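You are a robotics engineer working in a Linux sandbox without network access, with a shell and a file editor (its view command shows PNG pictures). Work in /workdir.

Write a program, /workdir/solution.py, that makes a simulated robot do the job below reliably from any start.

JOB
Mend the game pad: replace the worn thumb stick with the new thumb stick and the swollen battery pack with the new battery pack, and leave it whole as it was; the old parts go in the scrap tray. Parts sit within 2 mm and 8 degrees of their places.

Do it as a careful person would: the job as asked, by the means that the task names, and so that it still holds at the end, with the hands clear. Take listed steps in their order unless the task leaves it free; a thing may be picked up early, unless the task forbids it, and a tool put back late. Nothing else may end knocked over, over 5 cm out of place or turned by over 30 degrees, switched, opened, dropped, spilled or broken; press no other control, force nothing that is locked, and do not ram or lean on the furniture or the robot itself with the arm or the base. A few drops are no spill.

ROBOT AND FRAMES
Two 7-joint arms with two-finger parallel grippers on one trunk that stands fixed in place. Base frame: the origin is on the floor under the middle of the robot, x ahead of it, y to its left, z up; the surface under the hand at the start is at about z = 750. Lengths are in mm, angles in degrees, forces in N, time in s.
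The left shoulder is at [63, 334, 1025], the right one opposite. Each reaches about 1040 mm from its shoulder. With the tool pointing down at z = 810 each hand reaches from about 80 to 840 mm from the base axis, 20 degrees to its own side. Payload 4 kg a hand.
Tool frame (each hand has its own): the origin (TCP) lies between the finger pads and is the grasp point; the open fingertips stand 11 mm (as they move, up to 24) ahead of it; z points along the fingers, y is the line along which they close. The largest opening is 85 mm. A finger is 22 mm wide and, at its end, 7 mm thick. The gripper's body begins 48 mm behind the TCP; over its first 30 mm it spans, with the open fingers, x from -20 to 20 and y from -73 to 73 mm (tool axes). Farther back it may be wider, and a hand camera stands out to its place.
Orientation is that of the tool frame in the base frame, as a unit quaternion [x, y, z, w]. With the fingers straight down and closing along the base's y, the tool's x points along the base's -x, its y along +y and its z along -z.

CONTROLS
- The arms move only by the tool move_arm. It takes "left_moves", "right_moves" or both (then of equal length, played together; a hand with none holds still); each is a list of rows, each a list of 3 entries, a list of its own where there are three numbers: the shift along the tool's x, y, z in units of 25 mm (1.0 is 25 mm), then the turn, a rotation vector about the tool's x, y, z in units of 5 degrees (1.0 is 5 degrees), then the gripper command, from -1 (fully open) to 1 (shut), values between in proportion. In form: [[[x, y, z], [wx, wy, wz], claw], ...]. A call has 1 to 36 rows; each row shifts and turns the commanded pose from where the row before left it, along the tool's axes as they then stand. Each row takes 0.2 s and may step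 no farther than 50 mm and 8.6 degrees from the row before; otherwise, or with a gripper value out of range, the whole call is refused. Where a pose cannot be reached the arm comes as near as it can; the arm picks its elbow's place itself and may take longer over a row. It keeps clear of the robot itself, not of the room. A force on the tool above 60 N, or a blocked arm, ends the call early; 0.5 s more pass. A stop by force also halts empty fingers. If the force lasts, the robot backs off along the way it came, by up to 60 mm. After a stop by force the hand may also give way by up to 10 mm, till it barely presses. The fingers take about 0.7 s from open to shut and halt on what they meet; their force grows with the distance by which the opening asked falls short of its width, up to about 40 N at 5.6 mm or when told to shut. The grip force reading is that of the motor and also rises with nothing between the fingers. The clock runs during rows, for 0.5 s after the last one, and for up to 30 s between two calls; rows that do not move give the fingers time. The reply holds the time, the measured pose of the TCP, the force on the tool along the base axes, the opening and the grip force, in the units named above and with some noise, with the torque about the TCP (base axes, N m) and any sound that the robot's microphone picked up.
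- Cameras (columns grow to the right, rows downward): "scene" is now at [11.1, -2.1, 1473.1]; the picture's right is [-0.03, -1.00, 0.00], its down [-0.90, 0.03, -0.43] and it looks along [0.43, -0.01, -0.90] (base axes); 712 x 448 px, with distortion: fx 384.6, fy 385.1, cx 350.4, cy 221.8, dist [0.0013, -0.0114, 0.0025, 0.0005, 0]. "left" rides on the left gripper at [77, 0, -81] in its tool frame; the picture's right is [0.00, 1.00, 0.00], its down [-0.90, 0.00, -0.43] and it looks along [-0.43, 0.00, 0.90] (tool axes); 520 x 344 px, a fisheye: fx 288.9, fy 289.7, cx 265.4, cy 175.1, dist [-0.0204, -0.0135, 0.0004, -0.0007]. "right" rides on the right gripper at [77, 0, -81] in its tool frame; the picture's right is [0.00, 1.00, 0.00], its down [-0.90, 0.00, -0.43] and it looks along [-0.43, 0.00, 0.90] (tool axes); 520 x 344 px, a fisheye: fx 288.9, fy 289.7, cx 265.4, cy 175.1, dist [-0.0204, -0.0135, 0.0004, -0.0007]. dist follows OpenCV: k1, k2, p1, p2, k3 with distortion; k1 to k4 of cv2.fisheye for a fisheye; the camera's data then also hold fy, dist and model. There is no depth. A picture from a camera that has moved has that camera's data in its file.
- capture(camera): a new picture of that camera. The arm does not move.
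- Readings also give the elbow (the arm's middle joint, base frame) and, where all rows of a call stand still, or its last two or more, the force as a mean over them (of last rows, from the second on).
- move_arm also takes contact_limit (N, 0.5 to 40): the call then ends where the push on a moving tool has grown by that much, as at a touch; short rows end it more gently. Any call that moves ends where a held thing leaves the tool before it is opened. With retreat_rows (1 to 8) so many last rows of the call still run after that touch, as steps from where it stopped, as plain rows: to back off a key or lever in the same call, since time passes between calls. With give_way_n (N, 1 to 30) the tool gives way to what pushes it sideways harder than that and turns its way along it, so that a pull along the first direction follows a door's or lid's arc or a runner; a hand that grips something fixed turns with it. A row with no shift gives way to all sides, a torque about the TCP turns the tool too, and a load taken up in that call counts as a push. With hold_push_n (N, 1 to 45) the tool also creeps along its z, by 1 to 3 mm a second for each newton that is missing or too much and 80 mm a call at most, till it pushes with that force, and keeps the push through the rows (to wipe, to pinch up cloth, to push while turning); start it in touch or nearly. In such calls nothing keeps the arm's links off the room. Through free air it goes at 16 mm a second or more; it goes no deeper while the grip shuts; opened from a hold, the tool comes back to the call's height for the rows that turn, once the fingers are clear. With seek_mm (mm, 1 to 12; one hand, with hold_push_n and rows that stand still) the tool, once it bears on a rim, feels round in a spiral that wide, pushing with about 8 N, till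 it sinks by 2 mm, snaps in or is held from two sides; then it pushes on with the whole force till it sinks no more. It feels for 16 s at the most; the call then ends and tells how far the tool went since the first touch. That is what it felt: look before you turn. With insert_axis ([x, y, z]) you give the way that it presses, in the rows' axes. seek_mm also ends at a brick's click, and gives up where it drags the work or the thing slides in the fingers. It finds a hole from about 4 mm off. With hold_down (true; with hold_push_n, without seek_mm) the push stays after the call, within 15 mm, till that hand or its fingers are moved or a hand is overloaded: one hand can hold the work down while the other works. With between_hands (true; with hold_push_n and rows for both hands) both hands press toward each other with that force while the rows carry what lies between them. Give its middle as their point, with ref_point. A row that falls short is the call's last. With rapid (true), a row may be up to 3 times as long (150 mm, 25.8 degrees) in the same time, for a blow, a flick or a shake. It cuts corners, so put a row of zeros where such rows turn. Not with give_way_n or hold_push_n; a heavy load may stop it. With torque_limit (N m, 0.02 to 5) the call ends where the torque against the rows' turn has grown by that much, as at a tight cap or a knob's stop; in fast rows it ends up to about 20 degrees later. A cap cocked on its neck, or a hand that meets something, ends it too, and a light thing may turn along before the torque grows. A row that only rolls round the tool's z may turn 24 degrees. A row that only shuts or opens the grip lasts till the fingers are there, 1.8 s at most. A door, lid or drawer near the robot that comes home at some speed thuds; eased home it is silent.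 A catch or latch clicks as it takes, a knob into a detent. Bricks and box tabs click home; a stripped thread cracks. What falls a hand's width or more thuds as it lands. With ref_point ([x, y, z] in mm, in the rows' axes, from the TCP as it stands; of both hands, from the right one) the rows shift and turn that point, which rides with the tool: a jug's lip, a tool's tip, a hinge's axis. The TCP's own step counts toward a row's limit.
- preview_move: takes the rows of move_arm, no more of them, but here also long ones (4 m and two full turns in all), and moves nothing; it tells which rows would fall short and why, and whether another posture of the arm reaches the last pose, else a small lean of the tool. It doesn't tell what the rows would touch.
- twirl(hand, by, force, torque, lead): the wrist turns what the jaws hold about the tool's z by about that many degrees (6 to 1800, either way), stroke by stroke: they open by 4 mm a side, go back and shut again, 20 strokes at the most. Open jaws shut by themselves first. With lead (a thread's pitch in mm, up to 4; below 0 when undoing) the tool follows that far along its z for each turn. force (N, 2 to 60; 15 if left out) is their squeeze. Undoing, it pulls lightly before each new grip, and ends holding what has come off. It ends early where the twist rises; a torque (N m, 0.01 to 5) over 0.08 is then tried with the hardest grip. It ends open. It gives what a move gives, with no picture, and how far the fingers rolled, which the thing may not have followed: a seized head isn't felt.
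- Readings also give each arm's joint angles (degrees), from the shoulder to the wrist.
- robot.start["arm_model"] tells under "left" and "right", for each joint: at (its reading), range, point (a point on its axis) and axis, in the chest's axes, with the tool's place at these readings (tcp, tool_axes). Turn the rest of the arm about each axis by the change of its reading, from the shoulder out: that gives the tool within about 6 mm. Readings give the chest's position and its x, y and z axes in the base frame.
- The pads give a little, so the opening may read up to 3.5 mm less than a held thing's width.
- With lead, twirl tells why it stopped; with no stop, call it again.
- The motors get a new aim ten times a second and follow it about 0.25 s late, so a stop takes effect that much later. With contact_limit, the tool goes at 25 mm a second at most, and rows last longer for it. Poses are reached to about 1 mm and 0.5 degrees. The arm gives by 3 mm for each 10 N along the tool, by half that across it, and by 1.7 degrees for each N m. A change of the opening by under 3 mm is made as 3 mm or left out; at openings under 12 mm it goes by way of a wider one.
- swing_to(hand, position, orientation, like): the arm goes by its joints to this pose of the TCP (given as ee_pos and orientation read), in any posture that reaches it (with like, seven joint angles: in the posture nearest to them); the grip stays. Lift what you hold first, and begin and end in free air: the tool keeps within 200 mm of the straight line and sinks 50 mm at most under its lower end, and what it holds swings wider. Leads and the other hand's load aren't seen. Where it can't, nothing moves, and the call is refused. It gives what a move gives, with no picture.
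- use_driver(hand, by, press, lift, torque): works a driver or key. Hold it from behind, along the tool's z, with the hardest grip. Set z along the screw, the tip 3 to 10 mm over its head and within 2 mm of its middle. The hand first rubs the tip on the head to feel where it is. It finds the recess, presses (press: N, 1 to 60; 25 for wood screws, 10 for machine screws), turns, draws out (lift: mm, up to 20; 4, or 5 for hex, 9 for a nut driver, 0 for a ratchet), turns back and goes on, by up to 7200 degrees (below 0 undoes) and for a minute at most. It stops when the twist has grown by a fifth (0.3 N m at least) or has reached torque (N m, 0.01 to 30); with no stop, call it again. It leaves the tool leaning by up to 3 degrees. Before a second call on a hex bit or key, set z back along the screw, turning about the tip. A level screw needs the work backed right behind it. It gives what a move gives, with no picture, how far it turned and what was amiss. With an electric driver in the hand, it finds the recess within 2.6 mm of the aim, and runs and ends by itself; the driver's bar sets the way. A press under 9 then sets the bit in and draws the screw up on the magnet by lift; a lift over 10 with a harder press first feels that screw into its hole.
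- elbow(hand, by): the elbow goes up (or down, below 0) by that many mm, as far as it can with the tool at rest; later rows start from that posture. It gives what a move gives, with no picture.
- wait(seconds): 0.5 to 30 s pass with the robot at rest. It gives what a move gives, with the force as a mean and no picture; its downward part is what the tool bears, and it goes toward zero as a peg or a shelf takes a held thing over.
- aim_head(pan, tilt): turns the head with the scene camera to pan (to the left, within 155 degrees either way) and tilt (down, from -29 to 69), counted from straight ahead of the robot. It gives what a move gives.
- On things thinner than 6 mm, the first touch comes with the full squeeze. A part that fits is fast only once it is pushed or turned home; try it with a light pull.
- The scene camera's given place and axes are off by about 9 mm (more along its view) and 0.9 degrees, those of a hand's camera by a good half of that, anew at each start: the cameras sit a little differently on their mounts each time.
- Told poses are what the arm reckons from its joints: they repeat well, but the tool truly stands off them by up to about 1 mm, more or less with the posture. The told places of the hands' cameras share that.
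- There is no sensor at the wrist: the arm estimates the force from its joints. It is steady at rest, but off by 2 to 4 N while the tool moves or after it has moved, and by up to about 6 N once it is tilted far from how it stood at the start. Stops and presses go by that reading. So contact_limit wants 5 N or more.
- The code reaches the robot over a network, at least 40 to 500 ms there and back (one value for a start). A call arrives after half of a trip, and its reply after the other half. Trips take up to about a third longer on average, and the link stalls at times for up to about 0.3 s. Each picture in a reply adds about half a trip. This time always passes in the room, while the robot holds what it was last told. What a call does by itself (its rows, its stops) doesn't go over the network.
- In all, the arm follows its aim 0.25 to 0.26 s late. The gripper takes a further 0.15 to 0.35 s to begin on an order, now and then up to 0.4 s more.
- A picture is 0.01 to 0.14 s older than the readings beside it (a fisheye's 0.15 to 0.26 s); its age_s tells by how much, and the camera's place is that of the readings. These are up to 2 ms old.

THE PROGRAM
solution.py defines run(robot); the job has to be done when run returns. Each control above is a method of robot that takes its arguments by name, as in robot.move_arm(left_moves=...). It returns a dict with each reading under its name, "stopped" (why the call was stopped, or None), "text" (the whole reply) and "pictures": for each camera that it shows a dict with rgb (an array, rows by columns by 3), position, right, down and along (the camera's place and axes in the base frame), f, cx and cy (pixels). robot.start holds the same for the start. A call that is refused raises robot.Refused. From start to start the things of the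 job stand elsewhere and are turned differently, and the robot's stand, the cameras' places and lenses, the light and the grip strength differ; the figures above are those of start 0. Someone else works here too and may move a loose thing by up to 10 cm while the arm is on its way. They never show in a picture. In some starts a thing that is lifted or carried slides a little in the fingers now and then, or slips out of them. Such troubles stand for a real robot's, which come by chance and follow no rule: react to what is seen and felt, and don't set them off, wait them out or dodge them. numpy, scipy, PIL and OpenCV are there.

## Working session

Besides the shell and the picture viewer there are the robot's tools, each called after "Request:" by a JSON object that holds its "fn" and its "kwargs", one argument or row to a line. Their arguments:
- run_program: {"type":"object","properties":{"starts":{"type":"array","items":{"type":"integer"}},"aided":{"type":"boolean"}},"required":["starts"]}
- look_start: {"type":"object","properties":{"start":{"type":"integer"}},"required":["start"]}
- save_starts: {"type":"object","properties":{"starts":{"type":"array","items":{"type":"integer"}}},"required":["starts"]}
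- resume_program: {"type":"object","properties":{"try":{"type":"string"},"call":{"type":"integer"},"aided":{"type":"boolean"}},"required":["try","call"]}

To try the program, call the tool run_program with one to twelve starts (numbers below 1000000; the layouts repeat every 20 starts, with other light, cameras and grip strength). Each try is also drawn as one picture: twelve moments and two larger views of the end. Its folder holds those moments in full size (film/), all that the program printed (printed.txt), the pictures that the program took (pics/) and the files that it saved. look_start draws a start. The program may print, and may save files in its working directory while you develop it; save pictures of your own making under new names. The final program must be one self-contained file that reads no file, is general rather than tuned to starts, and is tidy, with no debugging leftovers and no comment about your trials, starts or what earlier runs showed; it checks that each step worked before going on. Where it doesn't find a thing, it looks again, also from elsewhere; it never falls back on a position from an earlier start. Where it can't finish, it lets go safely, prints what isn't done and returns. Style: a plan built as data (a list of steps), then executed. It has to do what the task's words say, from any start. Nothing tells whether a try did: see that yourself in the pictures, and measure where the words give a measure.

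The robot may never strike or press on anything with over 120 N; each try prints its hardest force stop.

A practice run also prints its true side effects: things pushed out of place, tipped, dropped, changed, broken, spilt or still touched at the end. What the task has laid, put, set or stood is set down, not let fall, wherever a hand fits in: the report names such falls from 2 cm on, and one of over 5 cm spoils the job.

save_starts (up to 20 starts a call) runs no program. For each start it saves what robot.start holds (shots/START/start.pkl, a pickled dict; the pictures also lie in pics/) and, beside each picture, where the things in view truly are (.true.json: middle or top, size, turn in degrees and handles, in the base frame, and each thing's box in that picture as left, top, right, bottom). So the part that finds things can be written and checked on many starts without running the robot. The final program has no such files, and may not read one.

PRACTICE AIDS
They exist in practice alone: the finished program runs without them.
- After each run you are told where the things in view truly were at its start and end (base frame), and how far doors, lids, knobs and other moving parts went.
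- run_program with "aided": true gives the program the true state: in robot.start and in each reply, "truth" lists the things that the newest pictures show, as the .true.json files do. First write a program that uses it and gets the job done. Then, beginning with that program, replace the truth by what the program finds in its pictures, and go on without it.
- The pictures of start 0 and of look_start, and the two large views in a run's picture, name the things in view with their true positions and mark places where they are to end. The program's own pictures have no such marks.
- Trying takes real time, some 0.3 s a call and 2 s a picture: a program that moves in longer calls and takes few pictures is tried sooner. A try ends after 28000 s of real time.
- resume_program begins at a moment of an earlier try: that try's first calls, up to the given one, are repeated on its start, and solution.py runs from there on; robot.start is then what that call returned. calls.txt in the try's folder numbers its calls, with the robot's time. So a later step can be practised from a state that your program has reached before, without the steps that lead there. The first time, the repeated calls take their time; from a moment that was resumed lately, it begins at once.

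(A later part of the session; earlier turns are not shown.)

```bash
cd /workdir && sed -n 331,650p dev/p5_job.py
```

```text
    def misses_at(self, pose):
        """The grips that have failed on a part at this pose."""
        return [grip for place, grip in self.misses if distance(place, pose) < 12]

    def take_out(self, part):
        """Draw a part out of the pad. Against a push fit the right hand holds the body down."""
        hand = self.hand
        turn = 0 if part.push else self.easy_turn()
        self.view_pad(turn)
        if part.push:
            self.hold_body()
        self.poses[part] = self.poses[BODY] @ part.seat
        self.link.sounds = ""
        self.seize(part, self.poses[part], Grip(part.size[1], turn, shift=6 * (part is CLAMP)))
        gripped = hand.aim
        hand.move(raised(gripped, 16), step=2, settle=2)
        if part.push and "pop" not in self.link.sounds and not self.came_free():
            hand.lower(gripped)
            raise Trouble(f"the {part.name} did not come free")
        self.seated.remove(part)
        self.free_body()
        hand.check_load()

    def came_free(self):
        """Whether the load hangs level and easy in the fingers while the pad stays on the bench."""
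        hand, view = self.hand, self.hand.look()
        return hand.holds() and abs(hand.read("force")[2]) < TOUCH and hand.follow_load(view) and self.track_pad(view)

    def easy_turn(self):
        """The tool's turn on the pad, along it or against it, that suits the hand's last joint."""
        return min((0, 180), key=lambda turn: abs(self.hand.twist(self.poses[BODY] @ Grip(0, turn).tool)))

    def choose_grip(self, part):
        """The best way to take a loose part: with room for the fingers, and handy for what follows."""
        hand, pose, tip = self.hand, part.lying(self.poses[part]), tip_of(self.poses[part])
        size = np.ptp(apply(part.tipped(tip), part.corners), axis=0)
        options = []
        for turn, lean, way in product((0, 90, 180, 270), (0, 10, -10, 20, -20), (0, -1, 1)):
            along, width = size[1::-1] if turn % 180 else size[:2]
            if width + JAW_ROOM > WIDE_OPEN:
                continue
            shift = 12.5 - along / 2 if (tip, turn) == (90, 0) else way * along / 4
            grip = Grip(width, turn, lean, 0, shift)
            tool = pose @ grip.tool
            if not hand.reaches_from_above(tool):
                continue
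            tips = np.array([grid(tool @ level(0, side * (width / 2 + 9), tip_reach(width)), 22, 10, 2)
                             for side in (-1, 1)])
            lift = max(0, (self.top_near(part, tips, 0.5) + 0.7 - tips[..., 2]).max())
            grip.lift = min(lift, size[2] - TIP_HEIGHT - 2.5, 0.3 * size[2])
            if tip:
                unhandy = 900 * (turn != 0) + 15 * (lean + 20)
            else:
                unhandy = 100 * abs(lean) + {0: 0, 90: 700, 180: 300}[abs(wrap(turn - self.easy_turn(), part.seat_symmetry))]
            failed = sum((old.turn, old.lean) == (turn, lean) for old in self.misses_at(self.poses[part]))
            options.append((400 * lift + 500 * abs(way) + 3000 * failed + unhandy + abs(hand.twist(tool) - 40), grip))
        if not options:
            raise Trouble(f"the {part.name} is out of reach")
        return min(options, key=lambda option: option[0])[1]

    def pick_up(self, part):
        """Take a loose part; tells whether it is held squarely enough to be fitted."""
        hand = self.hand
        for _ in range(4):
            if part in self.unsure:
                self.search(part)
            grip, expected = self.choose_grip(part), self.poses[part]
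            if not self.stands_flat(part):
                break
            hand.jaws = min(grip.width + 40, WIDE_OPEN)
            hand.travel(expected @ grip.tool @ level(z=-88))
            if not self.spot(hand.look(), part):
                self.unsure.add(part)
            elif distance(expected, self.poses[part]) < 15 and angle_between(expected, self.poses[part]) < 12:
                break
        self.seize(part, part.lying(self.poses[part]), grip)
        square = self.stands_flat(part) and grip.width == part.size[1] and not (grip.lean or grip.lift or grip.shift)
        if square:
            view = hand.look()
            between = view.tool @ level(y=hand.jaw_middle) @ inv(grip.tool)
            match = fit([view], part.solids, flat(between, self.bench), (3, 0.3, 0, 0, 0, 0.5), (5, 3, 2))
            hand.held = inv(view.tool) @ match.pose
            hand.jaw_middle, square = hand.held[1, 3], match.score > 0.55
        hand.glide(raised(hand.aim, 15), step=5)
        return square

    # ------------------------------------------------------------ leaving parts

    def release(self):
        hand = self.hand
        pose = hand.pose @ hand.held
        self.poses[hand.load] = flat(pose, self.top_near(hand.load, pose[:3, 3], 0))
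        self.unsure.add(hand.load)
        hand.load = None
        hand.set_jaws(max(hand.grip.width, hand.opening) + JAW_ROOM)
        hand.rise(self.bench + HOVER_HEIGHT, step=12)

    def set_down(self, place):
        """Carry the load to a place, lower it till it stands and let go."""
        self.carry(place)
        self.hand.lower(place @ inv(self.hand.held), beyond=8, slack=4)
        self.release()

    def put_away(self):
        """Set the load down on bare bench; a tipped part is rolled towards its foot on the way."""
        hand, part = self.hand, self.hand.load
        tip = tip_of(self.poses[part])
        roll = RIGHTING_LEAN - hand.grip.lean if tip and hand.grip.turn == 0 else 0
        held = hand.held @ part.tipped(tip) @ inv(part.tipped(tip - roll))
        place = self.free_place(held)
        if roll:
            self.carry(place)
            hand.held = held
        self.set_down(place)
        if not tip:
            self.spot(hand.look(), part)

    def lay_in_tray(self):
        hand, middle = self.hand, self.poses[TRAY][:3, 3]
        yaw = hand.yaw_for(middle, np.clip(hand.read("joint angles")[6], -130, 130))
        self.carry(level(*middle, yaw) @ level(20) @ DOWN @ hand.held)
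        if not self.spot(hand.look(), TRAY):
            raise Moved(TRAY)
        self.set_down(level(*apply(self.poses[TRAY], (*self.tray_spot, TRAY_FLOOR)), yaw_of(hand.aim @ hand.held)))

    def line_up(self):
        """Bring the load to just over its seat; returns the tool's pose with the part home."""
        hand, part = self.hand, self.hand.load
        handy = Grip(0, self.easy_turn()).tool @ hand.held
        seat = min((part.seat @ level(yaw=turn) for turn in range(0, 360, part.seat_symmetry)),
                   key=lambda seat: angle_between(seat, handy))
        for _ in range(3):
            pad = self.poses[BODY]
            self.carry(pad @ seat @ inv(hand.held) @ level(-45) @ hand.held)
            if not self.track_pad(hand.look()):
                raise Moved(BODY)
            if distance(pad, self.poses[BODY]) < 15:
                break
        pad = self.poses[BODY]
        self.carry(pad @ seat)
        if hand.lower(raised(pad @ seat @ inv(hand.held), 10)) > 2:
            hand.check_load()
            raise Trouble(f"the {part.name} met something over its seat")
        view = hand.look()
        if not hand.follow_load(view):
            raise Trouble(f"the {part.name} has slid in the fingers")
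        if not self.track_pad(view) or distance(pad @ seat, self.poses[BODY] @ seat) > 4:
            raise Moved(BODY)
        return self.poses[BODY] @ seat @ inv(hand.held)

    def ease_in(self, home):
        """Lower the load into its seat, feeling round for it, and press a push fit."""
        hand, part = self.hand, self.hand.load
        for offset in FEEL_ROUND:
            goal = home @ level(*offset)
            hand.glide(no_lower(hand.aim, goal[2, 3] + 7.5), raised(goal, 7.5), step=3)
            if hand.lower(goal, beyond=3, slack=ENTERED, step=2) < ENTERED:
                break
        hand.check_load()
        if part.push and hand.pose[2, 3] - home[2, 3] < 6:
            hand.press(part.push)
        if "snap" not in self.link.sounds and hand.pose[2, 3] - home[2, 3] > ENTERED:
            raise Trouble(f"the {part.name} did not enter its seat")

    def press_home(self, part):
        """Press on a part in its seat with the shut fingers."""
        hand = self.hand
        top = self.poses[BODY] @ part.seat @ level(0, 0, part.size[2] + tip_reach(0), self.easy_turn()) @ DOWN
        hand.jaws = 0
        hand.travel(raised(top, 25))
        if abs(hand.lower(top, beyond=4, slack=3)) < 3.5:
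            hand.press(part.push + 6)
        hand.rise(self.bench + HOVER_HEIGHT, step=12)

    # ------------------------------------------------------------ the steps

    def survey(self):
        """Find the things and the bare parts of the bench, and calibrate the hand's camera."""
        self.head_offset, self.poses = np.zeros(3), {}
        view = self.overview()
        missing = [t for t in (BODY, TRAY, NEW_STICK, NEW_PACK) if not self.spot(view, t)]
        if BODY in missing:
            self.search(BODY)
        first_seen = self.poses[BODY]
        self.calibrate()
        self.head_offset = (self.poses[BODY] - first_seen)[:3, 3] * [1, 1, 0]
        if norm(self.head_offset) > 42:
            raise Trouble("the pad has moved since the overview")
        view.pose = frame(self.head_offset) @ view.pose
        self.first_view, self.map_points = view, grid(level(400, 80, self.bench), 560, 1000, MAP_STEP)
        self.map_bare = bare_bench(view, self.map_points)
        for thing in self.poses.keys() - {BODY}:
            self.poses[thing] = frame(self.head_offset) @ self.poses[thing]
        for thing in missing:
            self.search(thing)

    def set_aside(self, part):
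        if part in self.seated:
            self.take_out(part)
            self.put_away()
        for _ in range(4):
            if part in self.unsure:
                self.search(part)
            if self.stands_flat(part):
                return
            self.pick_up(part)
            self.put_away()
        raise Trouble(f"the {part.name} does not stand on the bench")

    def scrap(self, part):
        if part in self.seated:
            self.take_out(part)
            self.lay_in_tray()
        if not self.in_tray(part):
            self.pick_up(part)
            self.lay_in_tray()
            if not self.in_tray(part):
                raise Trouble(f"the {part.name} is not in the tray")
        self.scrapped.append(part)

    def install(self, part):
        if part in self.seated:
            self.set_aside(part)
        for _ in range(4):
            if self.pick_up(part):
                break
            self.put_away()
        else:
            raise Trouble(f"the {part.name} cannot be gripped squarely")
        self.link.sounds = ""
        self.ease_in(self.line_up())
        self.seated.append(part)
        self.release()
        view = self.view_pad(self.easy_turn())
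        if part.push and not self.link.snapped and sits_at(view, part, self.poses[BODY] @ part.seat):
            self.press_home(part)
            view = self.view_pad(self.easy_turn())
        if not sits_at(view, part, self.poses[BODY] @ part.seat):
            if not self.link.snapped:
                self.seated.remove(part)
            raise Trouble(f"the {part.name} does not sit in its place")
        if part.push and not self.link.snapped:
            raise Trouble(f"the {part.name} did not snap home")

    def finish(self):
        self.hand.rest()

    # ------------------------------------------------------------ when a step fails

    def let_go(self):
        """Take the right hand off the work, and set down what the left one holds."""
        hand = self.hand
        self.free_body()
        if hand.load:
            hand.set_jaws(0)
            if hand.load in self.seated or hand.opening < 3:
                self.release()
            else:
                hand.grip = Grip(hand.opening, turn=180)
                hand.rise(self.bench + CARRY_HEIGHTS[1] + hand.held[2, 3], step=8)
                self.put_away()
        hand.rise(self.bench + HOVER_HEIGHT, step=12)

    def give_up(self):
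        """Let go in any case: on bare bench if that works, else on whatever is under the hand."""
        with suppress(Trouble):
            self.let_go()
        with suppress(Trouble):
            if self.hand.load:
                self.hand.lower(raised(self.hand.aim, self.bench - self.hand.aim[2, 3]))
                self.release()

    def carry_out(self, step):
        """Try a step till it works; tells whether it did."""
        tries = 0
        while tries < TRIES:
            try:
                if tries:
                    self.let_go()
                for thing in self.unsure & {BODY, TRAY}:
                    self.search(thing)
                step.action(self, *step.parts)
                return True
            except Trouble as trouble:
                print(f"{step.words}: {trouble}")
                tries += trouble.tries
                if isinstance(trouble, Moved):
                    self.unsure.add(trouble.thing)
        return False


@dataclass
class Step:
    words: str
    action: object
    parts: tuple = ()


PLAN = [
    Step("find the things", Job.survey),
    Step("take the face shell off", Job.set_aside, (SHELL,)),
    Step("take the battery clamp off", Job.set_aside, (CLAMP,)),
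    Step("scrap the worn thumb stick", Job.scrap, (WORN_STICK,)),
    Step("fit the new thumb stick", Job.install, (NEW_STICK,)),
    Step("scrap the swollen battery pack", Job.scrap, (SWOLLEN_PACK,)),
    Step("fit the new battery pack", Job.install, (NEW_PACK,)),
    Step("put the battery clamp back", Job.install, (CLAMP,)),
    Step("put the face shell back", Job.install, (SHELL,)),
    Step("take the hands clear", Job.finish),
]


def run(robot):
    job = Job(robot)
    for number, step in enumerate(PLAN):
        if not job.carry_out(step):
            job.give_up()
            print("Not done:", "; ".join(left.words for left in PLAN[number:]))
            return
    print("The game pad is mended.")
```

Request:
{"fn": "run_program", "kwargs": {
  "starts": [0,1,2,3,4,5,9,10,11,13,16,19],
  "aided": true
}}

```text
start 0: the program ran to its end; ended at 629 s after 276 calls; force stops 0; side effects: none; picture: runs/019_start0/film.png
truly, at the start (base frame, mm): game pad body middle [394.0, 47.0, 759.0], turned -64.0 degrees; battery pack middle [284.0, 225.0, 754.0], turned 107.0 degrees; thumb stick middle [393.0, 262.0, 763.0], turned -17.0 degrees; face shell middle [394.0, 47.0, 772.0], turned -64.0 degrees; worn thumb stick middle [375.0, 84.0, 777.0], turned -64.0 degrees; scrap tray top [350.0, -155.0, 754.0], turned -90.0 degrees; heating plate plug middle [555.0, -130.0, 783.0], turned 90.0 degrees; toothbrush middle [545.0, 360.0, 758.0], turned 94.0 degrees; cleaning sponge middle [550.0, 500.0, 761.0]; scrap tray middle [350.0, -155.0, 764.0], turned -90.0 degrees; spare battery middle [630.0, 355.0, 752.0], turned 85.0 degrees; spare battery middle [635.0, 480.0, 752.0], turned 94.0 degrees; small plastic cup middle [648.0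, 550.0, 770.0], turned 90.0 degrees; heating plate cord middle [662.0, -65.0, 762.0]; alcohol pad tin middle [555.0, 595.0, 757.0], turned 90.0 degrees; lid middle [638.0, 677.0, 860.0], turned -90.0 degrees
truly, at the end (base frame, mm): game pad body middle [392.0, 48.0, 759.0], turned -64.0 degrees; thumb stick middle [374.0, 85.0, 777.0], turned 26.0 degrees; face shell middle [392.0, 48.0, 772.0], turned -64.0 degrees; worn thumb stick middle [376.0, -155.0, 767.0], turned -10.0 degrees; swollen battery pack middle [329.0, -156.0, 758.0], turned -72.0 degrees; scrap tray top [350.0, -155.0, 754.0], turned -90.0 degrees; cleaning sponge middle [550.0, 500.0, 761.0]; alcohol pad tin middle [555.0, 595.0, 757.0], turned 90.0 degrees; toothbrush middle [545.0, 360.0, 758.0], turned 94.0 degrees; lid middle [638.0, 677.0, 860.0], turned -90.0 degrees; spare battery middle [635.0, 480.0, 752.0], turned 94.0 degrees; small plastic cup middle [648.0, 550.0, 770.0], turned 90.0 degrees; big plastic cup middle [650.0, 611.0, 785.0], turned 90.0 degrees; alcohol bottle middle [638.0, 677.0, 806.0], turned -90.0 degrees; scrap tray middle [350.0, -155.0, 764.0], turned -90.0 degrees; spare battery middle [630.0, 355.0, 752.0], turned 85.0 degrees
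112 the new thumb stick has slipped
169 the new battery pack has slipped
193 the new battery pack has slipped
276 The game pad is mended.

start 1: the program ran to its end; ended at 1553 s after 751 calls; force stops 0; side effects: none; picture: runs/019_start1/film.png
truly, at the start (base frame, mm): game pad body middle [455.0, 15.0, 759.0], turned -129.0 degrees; battery pack middle [366.0, 168.0, 754.0], turned 69.0 degrees; thumb stick middle [311.0, 132.0, 763.0], turned -121.0 degrees; face shell middle [455.0, 15.0, 772.0], turned -129.0 degrees; worn thumb stick middle [481.0, 47.0, 777.0], turned -129.0 degrees; scrap tray top [350.0, -205.0, 754.0], turned -90.0 degrees; heating plate plug middle [555.0, -180.0, 783.0], turned 90.0 degrees; scrap tray middle [350.0, -205.0, 764.0], turned -90.0 degrees; toothbrush middle [545.0, 310.0, 758.0], turned 94.0 degrees; spare battery middle [630.0, 305.0, 752.0], turned 85.0 degrees; cleaning sponge middle [550.0, 450.0, 761.0]; heating plate middle [640.0, 100.0, 790.0], turned 90.0 degrees; heating plate cord middle [662.0, -115.0, 762.0]; spare battery middle [635.0, 430.0, 752.0], turned 94.0 degrees; small plastic cup middle [648.0, 500.0, 770.0], turned 90.0 degrees; alcohol pad tin middle [555.0, 545.0, 757.0], turned 90.0 degrees
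truly, at the end (base frame, mm): game pad body middle [449.0, 12.0, 759.0], turned -128.0 degrees; battery pack middle [316.0, 46.0, 761.0], turned -127.0 degrees; thumb stick middle [475.0, 45.0, 777.0], turned -38.0 degrees; battery clamp middle [304.0, 25.0, 756.0], turned -127.0 degrees; face shell middle [420.0, 299.0, 759.0], turned -129.0 degrees; worn thumb stick middle [376.0, -205.0, 767.0], turned -159.0 degrees; swollen battery pack middle [328.0, -206.0, 758.0], turned -130.0 degrees; scrap tray top [350.0, -205.0, 754.0], turned -90.0 degrees; scrap tray middle [350.0, -205.0, 764.0], turned -90.0 degrees; heating plate plug middle [555.0, -180.0, 783.0], turned 90.0 degrees; heating plate middle [640.0, 100.0, 790.0], turned 90.0 degrees; toothbrush middle [545.0, 310.0, 758.0], turned 94.0 degrees; heating plate cord middle [662.0, -115.0, 762.0]; spare battery middle [630.0, 305.0, 752.0], turned 85.0 degrees
110 the new thumb stick has slipped
240 the new battery pack has slipped
315 the new battery pack cannot be gripped squarely
387 the new battery pack cannot be gripped squarely
459 the new battery pack cannot be gripped squarely
531 the new battery pack cannot be gripped squarely
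605 the new battery pack cannot be gripped squarely
677 the new battery pack cannot be gripped squarely
751 the new battery pack cannot be gripped squarely
751 Not done: fit the new battery pack; put the battery clamp back; put th

start 2: the program ran to its end; ended at 1195 s after 690 calls; force stops 0; side effects: swollen battery pack was let fall 4 cm into its place; picture: runs/019_start2/film.png
truly, at the start (base frame, mm): game pad body middle [462.0, -4.0, 759.0], turned -122.0 degrees; battery pack middle [477.0, 153.0, 754.0], turned 171.0 degrees; thumb stick middle [388.0, 209.0, 763.0], turned -149.0 degrees; face shell middle [462.0, -4.0, 772.0], turned -122.0 degrees; worn thumb stick middle [484.0, 31.0, 777.0], turned -122.0 degrees; scrap tray top [350.0, -205.0, 754.0], turned -90.0 degrees; toothbrush middle [545.0, 310.0, 758.0], turned 94.0 degrees; heating plate plug middle [555.0, -180.0, 783.0], turned 90.0 degrees; spare battery middle [630.0, 305.0, 752.0], turned 85.0 degrees; heating plate middle [640.0, 100.0, 790.0], turned 90.0 degrees; scrap tray middle [350.0, -205.0, 764.0], turned -90.0 degrees; cleaning sponge middle [550.0, 450.0, 761.0]; spare battery middle [635.0, 430.0, 752.0], turned 94.0 degrees; heating plate cord middle [662.0, -115.0, 762.0]; small plastic cup middle [648.0, 500.0, 770.0], turned 90.0 degrees; alcohol pad tin middle [555.0, 545.0, 757.0], turned 90.0 degrees
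truly, at the end (base frame, mm): game pad body middle [457.0, -6.0, 759.0], turned -122.0 degrees; battery pack middle [470.0, 12.0, 785.0], turned -143.0 degrees; thumb stick middle [478.0, 29.0, 777.0], turned -31.0 degrees; battery clamp middle [307.0, -52.0, 756.0], turned -123.0 degrees; face shell middle [345.0, 74.0, 759.0], turned -123.0 degrees; worn thumb stick middle [379.0, -209.0, 767.0], turned -146.0 degrees; swollen battery pack middle [348.0, -196.0, 758.0], turned -152.0 degrees; scrap tray top [350.0, -205.0, 754.0], turned -90.0 degrees; scrap tray middle [350.0, -205.0, 764.0], turned -90.0 degrees
truly, parts that move: primary mouse button turns from 0 (shut) to 2 (open) degrees: -0 at the start, -0 to -0 on the way, -0 at the end; mouse wheel turns from 0 (shut) to 360 (open) degrees: -0 at the start, -0 to -0 on the way, -0 at the end; heating plate switch slides from 0 (shut) to 8 (open) mm: -0 at the start, -0 to -0 on the way, -0 at the end
108 the new thumb stick has slipped
212 the swollen battery pack has slipped
231 the new battery pack has slipped
330 the left arm fell short of its aim
416 the left arm fell short of its aim
587 the new battery pack is not to be seen
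688 the left arm fell short of its aim
688 Not done: fit the new battery pack; put the battery clamp back; put th

start 3: the program ran to its end; ended at 848 s after 358 calls; force stops 0; side effects: none; picture: runs/019_start3/film.png
truly, at the start (base frame, mm): game pad body middle [505.0, -119.0, 759.0], turned -102.0 degrees; battery pack middle [387.0, 45.0, 754.0], turned -141.0 degrees; thumb stick middle [392.0, 136.0, 763.0], turned 172.0 degrees; face shell middle [505.0, -119.0, 772.0], turned -102.0 degrees; worn thumb stick middle [514.0, -79.0, 777.0], turned -102.0 degrees; scrap tray top [329.0, -73.0, 754.0], turned -17.0 degrees; heating plate plug middle [555.0, -280.0, 783.0], turned 90.0 degrees; heating plate cord middle [662.0, -215.0, 762.0]; toothbrush middle [545.0, 210.0, 758.0], turned 94.0 degrees; heating plate middle [640.0, 0.0, 790.0], turned 90.0 degrees; spare battery middle [630.0, 205.0, 752.0], turned 85.0 degrees; scrap tray middle [329.0, -73.0, 764.0], turned -17.0 degrees; cleaning sponge middle [550.0, 350.0, 761.0]; spare battery middle [635.0, 330.0, 752.0], turned 94.0 degrees; small plastic cup middle [648.0, 400.0, 770.0], turned 90.0 degrees
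truly, at the end (base frame, mm): game pad body middle [503.0, -117.0, 759.0], turned -103.0 degrees; battery pack middle [387.0, 45.0, 754.0], turned -141.0 degrees; thumb stick middle [506.0, -62.0, 778.0], turned -49.0 degrees; battery clamp middle [457.0, 45.0, 756.0], turned -177.0 degrees; face shell middle [368.0, -262.0, 759.0], turned -102.0 degrees; worn thumb stick middle [321.0, -98.0, 767.0], turned -119.0 degrees; swollen battery pack middle [501.0, -129.0, 767.0], turned -103.0 degrees; scrap tray top [329.0, -73.0, 754.0], turned -17.0 degrees; scrap tray middle [329.0, -73.0, 764.0], turned -17.0 degrees; heating plate plug middle [555.0, -280.0, 783.0], turned 90.0 degrees
truly, parts that move: heat dial turns from 0 (shut) to 180 (open) degrees: 0 at the start, 0 to 0 on the way, 0 at the end; heating plate switch slides from 0 (shut) to 8 (open) mm: -0 at the start, -0 to -0 on the way, -0 at the end
112 the new thumb stick has slipped
293 the new thumb stick is not to be seen
356 the left arm fell short of its aim
357 the left arm fell short of its aim
358 the left arm fell short of its aim
358 Not done: fit the new thumb stick; scrap the swollen battery pack; fit

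start 4: the program ran to its end; ended at 1267 s after 576 calls; force stops 0; side effects: none; picture: runs/019_start4/film.png
truly, at the start (base frame, mm): game pad body middle [372.0, 19.0, 759.0], turned -45.0 degrees; battery pack middle [250.0, 172.0, 754.0], turned 74.0 degrees; thumb stick middle [438.0, 300.0, 763.0], turned -124.0 degrees; face shell middle [372.0, 19.0, 772.0], turned -45.0 degrees; worn thumb stick middle [342.0, 48.0, 777.0], turned -45.0 degrees; scrap tray top [300.0, -155.0, 754.0], turned -90.0 degrees; heating plate plug middle [505.0, -130.0, 783.0], turned 90.0 degrees; heating plate cord middle [612.0, -65.0, 762.0]; scrap tray middle [300.0, -155.0, 764.0], turned -90.0 degrees; heating plate middle [590.0, 150.0, 790.0], turned 90.0 degrees; toothbrush middle [495.0, 360.0, 758.0], turned 94.0 degrees; spare battery middle [580.0, 355.0, 752.0], turned 85.0 degrees; cleaning sponge middle [500.0, 500.0, 761.0]
truly, at the end (base frame, mm): game pad body middle [367.0, 21.0, 759.0], turned -45.0 degrees; battery pack middle [250.0, 172.0, 754.0], turned 74.0 degrees; thumb stick middle [344.0, 61.0, 774.0], turned 166.0 degrees; battery clamp middle [247.0, -23.0, 756.0], turned 0.0 degrees; face shell middle [375.0, 203.0, 759.0], turned 15.0 degrees; worn thumb stick middle [274.0, -154.0, 767.0], turned -14.0 degrees; swollen battery pack middle [376.0, 13.0, 767.0], turned -45.0 degrees; scrap tray top [300.0, -155.0, 754.0], turned -90.0 degrees; heating plate plug middle [505.0, -130.0, 783.0], turned 90.0 degrees; heating plate cord middle [612.0, -65.0, 762.0]; scrap tray middle [300.0, -155.0, 764.0], turned -90.0 degrees; heating plate middle [590.0, 150.0, 790.0], turned 90.0 degrees; mobile phone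 middle [810.0, 80.0, 754.0], turned 84.0 degrees; toothbrush middle [495.0, 360.0, 758.0], turned 94.0 degrees; spare battery middle [580.0, 355.0, 752.0], turned 85.0 degrees
114 the new thumb stick has slipped
172 the left arm fell short of its aim
234 the left arm fell short of its aim
296 the left arm fell short of its aim
357 the left arm fell short of its aim
418 the left arm fell short of its aim
570 the new thumb stick is not to be seen
571 Not done: fit the new thumb stick; scrap the swollen battery pack; fit

start 5: the program ran to its end; ended at 925 s after 423 calls; force stops 0; side effects: none; picture: runs/019_start5/film.png
truly, at the start (base frame, mm): game pad body middle [340.0, -13.0, 759.0], turned -68.0 degrees; battery pack middle [500.0, 42.0, 754.0], turned -73.0 degrees; thumb stick middle [416.0, 118.0, 763.0], turned 37.0 degrees; face shell middle [340.0, -13.0, 772.0], turned -68.0 degrees; worn thumb stick middle [325.0, 25.0, 777.0], turned -68.0 degrees; scrap tray top [350.0, -255.0, 754.0], turned -90.0 degrees; heating plate plug middle [555.0, -230.0, 783.0], turned 90.0 degrees; heating plate cord middle [662.0, -165.0, 762.0]; scrap tray middle [350.0, -255.0, 764.0], turned -90.0 degrees; toothbrush middle [545.0, 260.0, 758.0], turned 94.0 degrees; heating plate middle [640.0, 50.0, 790.0], turned 90.0 degrees; spare battery middle [630.0, 255.0, 752.0], turned 85.0 degrees; cleaning sponge middle [550.0, 400.0, 761.0]; spare battery middle [635.0, 380.0, 752.0], turned 94.0 degrees
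truly, at the end (base frame, mm): game pad body middle [342.0, -13.0, 759.0], turned -66.0 degrees; battery pack middle [324.0, -244.0, 758.0], turned -88.0 degrees; thumb stick middle [326.0, 25.0, 777.0], turned 23.0 degrees; battery clamp middle [442.0, -128.0, 756.0], turned -53.0 degrees; face shell middle [338.0, 217.0, 759.0], turned -23.0 degrees; worn thumb stick middle [323.0, -40.0, 781.0], turned -68.0 degrees; swollen battery pack middle [348.0, -24.0, 767.0], turned -66.0 degrees; scrap tray top [350.0, -255.0, 754.0], turned -90.0 degrees; scrap tray middle [350.0, -255.0, 764.0], turned -90.0 degrees; heating plate plug middle [555.0, -230.0, 783.0], turned 90.0 degrees; heating plate middle [640.0, 50.0, 790.0], turned 90.0 degrees; toothbrush middle [545.0, 260.0, 758.0], turned 94.0 degrees; heating plate cord middle [662.0, -165.0, 762.0]; spare battery middle [630.0, 255.0, 752.0], turned 85.0 degrees
93 the worn thumb stick has slipped
137 the fingers missed the worn thumb stick
199 the fingers missed the worn thumb stick
261 the fingers missed the worn thumb stick
346 the game pad body is not where it was
380 the fingers missed the swollen battery pack
386 the fingers missed the swollen battery pack
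392 the fingers missed the swollen battery pack
398 the fingers missed the swollen battery pack
404 the fingers missed the swollen battery pack
410 the fingers missed the swollen battery pack
416 the fingers missed the swollen battery pack
422 the fingers missed the swollen battery pack
423 Not done: scrap the swollen battery pack; fit the new battery pack; pu

start 9: the program ran to its end; ended at 1804 s after 848 calls; force stops 0; side effects: swollen battery pack was let fall 3 cm into its place; picture: runs/019_start9/film.png
truly, at the start (base frame, mm): game pad body middle [426.0, 91.0, 759.0], turned -139.0 degrees; battery pack middle [403.0, 247.0, 754.0], turned -140.0 degrees; thumb stick middle [331.0, 304.0, 763.0], turned 163.0 degrees; face shell middle [426.0, 91.0, 772.0], turned -139.0 degrees; worn thumb stick middle [457.0, 117.0, 777.0], turned -139.0 degrees; scrap tray top [350.0, -105.0, 754.0], turned -90.0 degrees; heating plate plug middle [555.0, -80.0, 783.0], turned 90.0 degrees; toothbrush middle [545.0, 410.0, 758.0], turned 94.0 degrees; cleaning sponge middle [550.0, 550.0, 761.0]; scrap tray middle [350.0, -105.0, 764.0], turned -90.0 degrees; spare battery middle [630.0, 405.0, 752.0], turned 85.0 degrees; spare battery middle [635.0, 530.0, 752.0], turned 94.0 degrees; small plastic cup middle [648.0, 600.0, 770.0], turned 90.0 degrees; heating plate cord middle [662.0, -15.0, 762.0]; alcohol pad tin middle [555.0, 645.0, 757.0], turned 90.0 degrees; heating plate middle [640.0, 200.0, 790.0], turned 90.0 degrees
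truly, at the end (base frame, mm): game pad body middle [422.0, 88.0, 759.0], turned -139.0 degrees; battery pack middle [403.0, 247.0, 754.0], turned -140.0 degrees; thumb stick middle [453.0, 115.0, 777.0], turned -139.0 degrees; battery clamp middle [284.0, 21.0, 756.0], turned -169.0 degrees; face shell middle [307.0, 179.0, 759.0], turned -94.0 degrees; worn thumb stick middle [376.0, -105.0, 767.0], turned -165.0 degrees; swollen battery pack middle [363.0, -8.0, 754.0], turned 163.0 degrees; scrap tray top [350.0, -105.0, 754.0], turned -90.0 degrees; scrap tray middle [350.0, -105.0, 764.0], turned -90.0 degrees; heating plate plug middle [555.0, -80.0, 783.0], turned 90.0 degrees; heating plate middle [640.0, 200.0, 790.0], turned 90.0 degrees; toothbrush middle [545.0, 410.0, 758.0], turned 94.0 degrees; heating plate cord middle [662.0, -15.0, 762.0]; spare battery middle [630.0, 405.0, 752.0], turned 85.0 degrees
truly, parts that move: heat dial turns from 0 (shut) to 180 (open) degrees: 0 at the start, 0 to 0 on the way, 0 at the end
93 the worn thumb stick has slipped
143 the fingers missed the new thumb stick
185 the swollen battery pack has slipped
295 the left arm fell short of its aim
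533 the swollen battery pack is not to be seen
846 the swollen battery pack is not to be seen
847 Not done: scrap the swollen battery pack; fit the new battery pack; pu

start 10: the program ran to its end; ended at 764 s after 325 calls; force stops 0; side effects: none; picture: runs/019_start10/film.png
truly, at the start (base frame, mm): game pad body middle [382.0, 30.0, 759.0], turned -48.0 degrees; battery pack middle [325.0, 155.0, 754.0], turned 7.0 degrees; thumb stick middle [354.0, 251.0, 763.0], turned 159.0 degrees; face shell middle [382.0, 30.0, 772.0], turned -48.0 degrees; worn thumb stick middle [354.0, 61.0, 777.0], turned -48.0 degrees; scrap tray top [350.0, -155.0, 754.0], turned -90.0 degrees; heating plate plug middle [555.0, -130.0, 783.0], turned 90.0 degrees; heating plate middle [640.0, 150.0, 790.0], turned 90.0 degrees; toothbrush middle [545.0, 360.0, 758.0], turned 94.0 degrees; heating plate cord middle [662.0, -65.0, 762.0]; spare battery middle [630.0, 355.0, 752.0], turned 85.0 degrees; scrap tray middle [350.0, -155.0, 764.0], turned -90.0 degrees; cleaning sponge middle [550.0, 500.0, 761.0]; spare battery middle [635.0, 480.0, 752.0], turned 94.0 degrees; small plastic cup middle [648.0, 550.0, 770.0], turned 90.0 degrees; job sheet middle [836.0, 360.0, 752.0], its own corners [[895.0, 295.0, 750.0], [916.0, 397.0, 752.0], [778.0, 425.0, 752.0], [757.0, 323.0, 752.0]], 100% lying open
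truly, at the end (base frame, mm): game pad body middle [377.0, 31.0, 759.0], turned -49.0 degrees; battery pack middle [366.0, 55.0, 785.0], turned -43.0 degrees; thumb stick middle [351.0, 62.0, 777.0], turned 131.0 degrees; battery clamp middle [322.0, -8.0, 756.0], turned 160.0 degrees; face shell middle [338.0, 360.0, 759.0], turned 42.0 degrees; worn thumb stick middle [376.0, -155.0, 767.0], turned -9.0 degrees; swollen battery pack middle [328.0, -156.0, 758.0], turned -61.0 degrees; scrap tray top [350.0, -155.0, 754.0], turned -90.0 degrees; scrap tray middle [350.0, -155.0, 764.0], turned -90.0 degrees
69 the battery clamp has slipped
155 the new battery pack has slipped
188 the left arm fell short of its aim
208 the left arm fell short of its aim
228 the left arm fell short of its aim
242 the left arm fell short of its aim
263 the left arm fell short of its aim
292 the left arm fell short of its aim
318 the left arm fell short of its aim
318 Not done: fit the new battery pack; put the battery clamp back; put th

start 11: the program ran to its end; ended at 602 s after 290 calls; force stops 0; side effects: swollen battery pack was let fall 4 cm into its place; picture: runs/019_start11/film.png
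truly, at the start (base frame, mm): game pad body middle [438.0, 58.0, 759.0], turned -136.0 degrees; battery pack middle [497.0, 211.0, 754.0], turned -35.0 degrees; thumb stick middle [397.0, 269.0, 763.0], turned -10.0 degrees; face shell middle [438.0, 58.0, 772.0], turned -136.0 degrees; worn thumb stick middle [467.0, 86.0, 777.0], turned -136.0 degrees; scrap tray top [350.0, -155.0, 754.0], turned -90.0 degrees; toothbrush middle [545.0, 360.0, 758.0], turned 94.0 degrees; spare battery middle [630.0, 355.0, 752.0], turned 85.0 degrees; cleaning sponge middle [550.0, 500.0, 761.0]; spare battery middle [635.0, 480.0, 752.0], turned 94.0 degrees; heating plate plug middle [555.0, -130.0, 783.0], turned 90.0 degrees; heating plate middle [640.0, 150.0, 790.0], turned 90.0 degrees; small plastic cup middle [648.0, 550.0, 770.0], turned 90.0 degrees; scrap tray middle [350.0, -155.0, 764.0], turned -90.0 degrees; alcohol pad tin middle [555.0, 595.0, 757.0], turned 90.0 degrees; big plastic cup middle [650.0, 611.0, 785.0], turned 90.0 degrees
truly, at the end (base frame, mm): game pad body middle [429.0, 59.0, 759.0], turned -136.0 degrees; thumb stick middle [459.0, 87.0, 777.0], turned 44.0 degrees; face shell middle [429.0, 59.0, 772.0], turned -136.0 degrees; worn thumb stick middle [376.0, -156.0, 767.0], turned -162.0 degrees; swollen battery pack middle [327.0, -159.0, 758.0], turned -165.0 degrees; scrap tray top [350.0, -155.0, 754.0], turned -90.0 degrees; cleaning sponge middle [550.0, 500.0, 761.0]; alcohol pad tin middle [555.0, 595.0, 757.0], turned 90.0 degrees; toothbrush middle [545.0, 360.0, 758.0], turned 94.0 degrees; lid middle [638.0, 677.0, 860.0], turned -90.0 degrees; spare battery middle [635.0, 480.0, 752.0], turned 94.0 degrees; small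 plastic cup middle [648.0, 550.0, 770.0], turned 90.0 degrees; big plastic cup middle [650.0, 611.0, 785.0], turned 90.0 degrees; alcohol bottle middle [638.0, 677.0, 806.0], turned -90.0 degrees; scrap tray middle [350.0, -155.0, 764.0], turned -90.0 degrees; spare battery middle [630.0, 355.0, 752.0], turned 85.0 degrees
45 the face shell has slipped
143 the swollen battery pack has slipped
207 the face shell has slipped
239 the face shell has slid in the fingers
259 the face shell has slid in the fingers
290 The game pad is mended.

start 13: the program ran to its end; ended at 1213 s after 468 calls; force stops 0; side effects: none; picture: runs/019_start13/film.png
truly, at the start (base frame, mm): game pad body middle [421.0, -30.0, 759.0], turned -132.0 degrees; battery pack middle [501.0, 104.0, 754.0], turned 163.0 degrees; thumb stick middle [422.0, 162.0, 763.0], turned -30.0 degrees; face shell middle [421.0, -30.0, 772.0], turned -132.0 degrees; worn thumb stick middle [448.0, 0.0, 777.0], turned -132.0 degrees; scrap tray top [350.0, -205.0, 754.0], turned -90.0 degrees; heating plate middle [640.0, 100.0, 790.0], turned 90.0 degrees; toothbrush middle [545.0, 310.0, 758.0], turned 94.0 degrees; spare battery middle [630.0, 305.0, 752.0], turned 85.0 degrees; heating plate plug middle [555.0, -180.0, 783.0], turned 90.0 degrees; scrap tray middle [350.0, -205.0, 764.0], turned -90.0 degrees; cleaning sponge middle [550.0, 450.0, 761.0]; spare battery middle [635.0, 430.0, 752.0], turned 94.0 degrees; heating plate cord middle [662.0, -115.0, 762.0]; small plastic cup middle [648.0, 500.0, 770.0], turned 90.0 degrees; job sheet middle [836.0, 310.0, 752.0], its own corners [[894.0, 245.0, 750.0], [915.0, 348.0, 752.0], [778.0, 376.0, 752.0], [757.0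, 273.0, 752.0]], 100% lying open
truly, at the end (base frame, mm): game pad body middle [416.0, -33.0, 759.0], turned -133.0 degrees; battery pack middle [408.0, -42.0, 767.0], turned -133.0 degrees; thumb stick middle [444.0, -3.0, 777.0], turned 138.0 degrees; battery clamp middle [408.0, -42.0, 769.0], turned -133.0 degrees; face shell middle [378.0, 13.0, 759.0], turned -132.0 degrees; worn thumb stick middle [377.0, -205.0, 767.0], turned -153.0 degrees; swollen battery pack middle [329.0, -207.0, 758.0], turned -126.0 degrees; scrap tray top [350.0, -205.0, 754.0], turned -90.0 degrees; scrap tray middle [350.0, -205.0, 764.0], turned -90.0 degrees; heating plate plug middle [555.0, -180.0, 783.0], turned 90.0 degrees; heating plate middle [640.0, 100.0, 790.0], turned 90.0 degrees; heating plate cord middle [662.0, -115.0, 762.0]; toothbrush middle [545.0, 310.0, 758.0], turned 94.0 degrees; spare battery middle [630.0, 305.0, 752.0], turned 85.0 degrees
truly, parts that move: holder jaw slides from 0 (shut) to 35 (open) mm: -0 at the start, -0 to -0 on the way, -0 at the end; heat dial turns from 0 (shut) to 180 (open) degrees: 0 at the start, 0 to 0 on the way, 0 at the end
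45 the face shell has slipped
119 the game pad body is not where it was
215 the fingers missed the face shell
231 the fingers missed the face shell
247 the fingers missed the face shell
267 the fingers missed the face shell
309 the fingers missed the face shell
359 the fingers missed the face shell
408 the fingers missed the face shell
467 the fingers missed the face shell
468 Not done: put the face shell back; take the hands clear

start 16: the program ran to its end; ended at 1517 s after 618 calls; force stops 0; side effects: none; picture: runs/019_start16/film.png
truly, at the start (base frame, mm): game pad body middle [344.0, 73.0, 759.0], turned -137.0 degrees; battery pack middle [496.0, 243.0, 754.0], turned 26.0 degrees; thumb stick middle [329.0, 222.0, 763.0], turned 82.0 degrees; face shell middle [344.0, 73.0, 772.0], turned -137.0 degrees; worn thumb stick middle [374.0, 101.0, 777.0], turned -137.0 degrees; scrap tray top [350.0, -105.0, 754.0], turned -90.0 degrees; heating plate plug middle [555.0, -80.0, 783.0], turned 90.0 degrees; toothbrush middle [545.0, 410.0, 758.0], turned 94.0 degrees; heating plate middle [640.0, 200.0, 790.0], turned 90.0 degrees; spare battery middle [630.0, 405.0, 752.0], turned 85.0 degrees; heating plate cord middle [662.0, -15.0, 762.0]; scrap tray middle [350.0, -105.0, 764.0], turned -90.0 degrees; cleaning sponge middle [550.0, 550.0, 761.0]; spare battery middle [635.0, 530.0, 752.0], turned 94.0 degrees; small plastic cup middle [648.0, 600.0, 770.0], turned 90.0 degrees; alcohol pad tin middle [555.0, 645.0, 757.0], turned 90.0 degrees
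truly, at the end (base frame, mm): game pad body middle [342.0, 71.0, 759.0], turned -136.0 degrees; battery pack middle [496.0, 243.0, 754.0], turned 26.0 degrees; thumb stick middle [329.0, 222.0, 763.0], turned 82.0 degrees; battery clamp middle [372.0, 578.0, 756.0], turned -81.0 degrees; face shell middle [404.0, 322.0, 759.0], turned -137.0 degrees; worn thumb stick middle [372.0, 99.0, 777.0], turned -136.0 degrees; swollen battery pack middle [333.0, 62.0, 767.0], turned -136.0 degrees; scrap tray top [350.0, -105.0, 754.0], turned -90.0 degrees; spare battery middle [661.0, 534.0, 752.0], turned 94.0 degrees; small plastic cup middle [648.0, 602.0, 770.0], turned 90.0 degrees; cleaning sponge middle [550.0, 550.0, 761.0]; big plastic cup middle [650.0, 661.0, 785.0], turned 90.0 degrees; spare battery middle [630.0, 405.0, 752.0], turned 85.0 degrees; alcohol pad tin middle [555.0, 645.0, 757.0], turned 90.0 degrees; toothbrush middle [545.0, 410.0, 758.0], turned 94.0 degrees; lid middle [638.0, 727.0, 860.0], turned -90.0 degrees
truly, parts that move: primary mouse button turns from 0 (shut) to 2 (open) degrees: -0 at the start, -0 to -0 on the way, -0 at the end; heat dial turns from 0 (shut) to 180 (open) degrees: 0 at the start, 0 to 0 on the way, 0 at the end; mouse wheel turns from 0 (shut) to 360 (open) degrees: -0 at the start, -0 to -0 on the way, -0 at the end; heating plate switch slides from 0 (shut) to 8 (open) mm: -0 at the start, -0 to -0 on the way, -0 at the end
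69 the battery clamp has slipped
229 the battery clamp does not stand on the bench
376 the fingers missed the battery clamp
413 the fingers missed the battery clamp
474 the fingers missed the battery clamp
527 the fingers missed the battery clamp
567 the fingers missed the battery clamp
617 the fingers missed the battery clamp
618 Not done: take the battery clamp off; scrap the worn thumb stick; fit

start 19: the program ran to its end; ended at 1719 s after 717 calls; force stops 0; side effects: worn thumb stick was let fall 2 cm into its place; picture: runs/019_start19/film.png
truly, at the start (base frame, mm): game pad body middle [357.0, 70.0, 759.0], turned -123.0 degrees; battery pack middle [359.0, 288.0, 754.0], turned -10.0 degrees; thumb stick middle [343.0, 219.0, 763.0], turned -153.0 degrees; face shell middle [357.0, 70.0, 772.0], turned -123.0 degrees; worn thumb stick middle [379.0, 104.0, 777.0], turned -123.0 degrees; scrap tray top [350.0, -105.0, 754.0], turned -90.0 degrees; scrap tray middle [350.0, -105.0, 764.0], turned -90.0 degrees; toothbrush middle [545.0, 410.0, 758.0], turned 94.0 degrees; heating plate plug middle [555.0, -80.0, 783.0], turned 90.0 degrees; spare battery middle [630.0, 405.0, 752.0], turned 85.0 degrees; cleaning sponge middle [550.0, 550.0, 761.0]; spare battery middle [635.0, 530.0, 752.0], turned 94.0 degrees; heating plate middle [640.0, 200.0, 790.0], turned 90.0 degrees; small plastic cup middle [648.0, 600.0, 770.0], turned 90.0 degrees; alcohol pad tin middle [555.0, 645.0, 757.0], turned 90.0 degrees; lid middle [638.0, 727.0, 860.0], turned -90.0 degrees
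truly, at the end (base frame, mm): game pad body middle [342.0, 9.0, 759.0], turned -123.0 degrees; battery pack middle [359.0, 288.0, 754.0], turned -10.0 degrees; thumb stick middle [404.0, 204.0, 763.0], turned -2.0 degrees; battery clamp middle [264.0, 152.0, 756.0], turned 179.0 degrees; face shell middle [336.0, 413.0, 759.0], turned -108.0 degrees; worn thumb stick middle [360.0, 26.0, 775.0], turned 143.0 degrees; swollen battery pack middle [374.0, -118.0, 758.0], turned -114.0 degrees; scrap tray top [352.0, -119.0, 754.0], turned -83.0 degrees; heating plate middle [640.0, 200.0, 790.0], turned 90.0 degrees; toothbrush middle [545.0, 410.0, 758.0], turned 94.0 degrees; spare battery middle [630.0, 405.0, 752.0], turned 85.0 degrees; heating plate plug middle [555.0, -80.0, 783.0], turned 90.0 degrees; scrap tray middle [352.0, -119.0, 764.0], turned -83.0 degrees; heating plate cord middle [662.0, -15.0, 762.0]; cleaning sponge middle [550.0, 550.0, 761.0]; spare battery middle [635.0, 530.0, 752.0], turned 94.0 degrees
95 the worn thumb stick has slipped
150 the fingers missed the worn thumb stick
277 the fingers missed the worn thumb stick
337 the fingers missed the worn thumb stick
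406 the fingers missed the worn thumb stick
466 the fingers missed the worn thumb stick
556 the game pad body is not where it was
578 the game pad body is not where it was
600 the game pad body is not where it was
622 the game pad body is not where it was
644 the game pad body is not where it was
666 the game pad body is not where it was
688 the game pad body is not where it was
710 the game pad body is not where it was
717 Not done: fit the new thumb stick; scrap the swollen battery pack; fit
```

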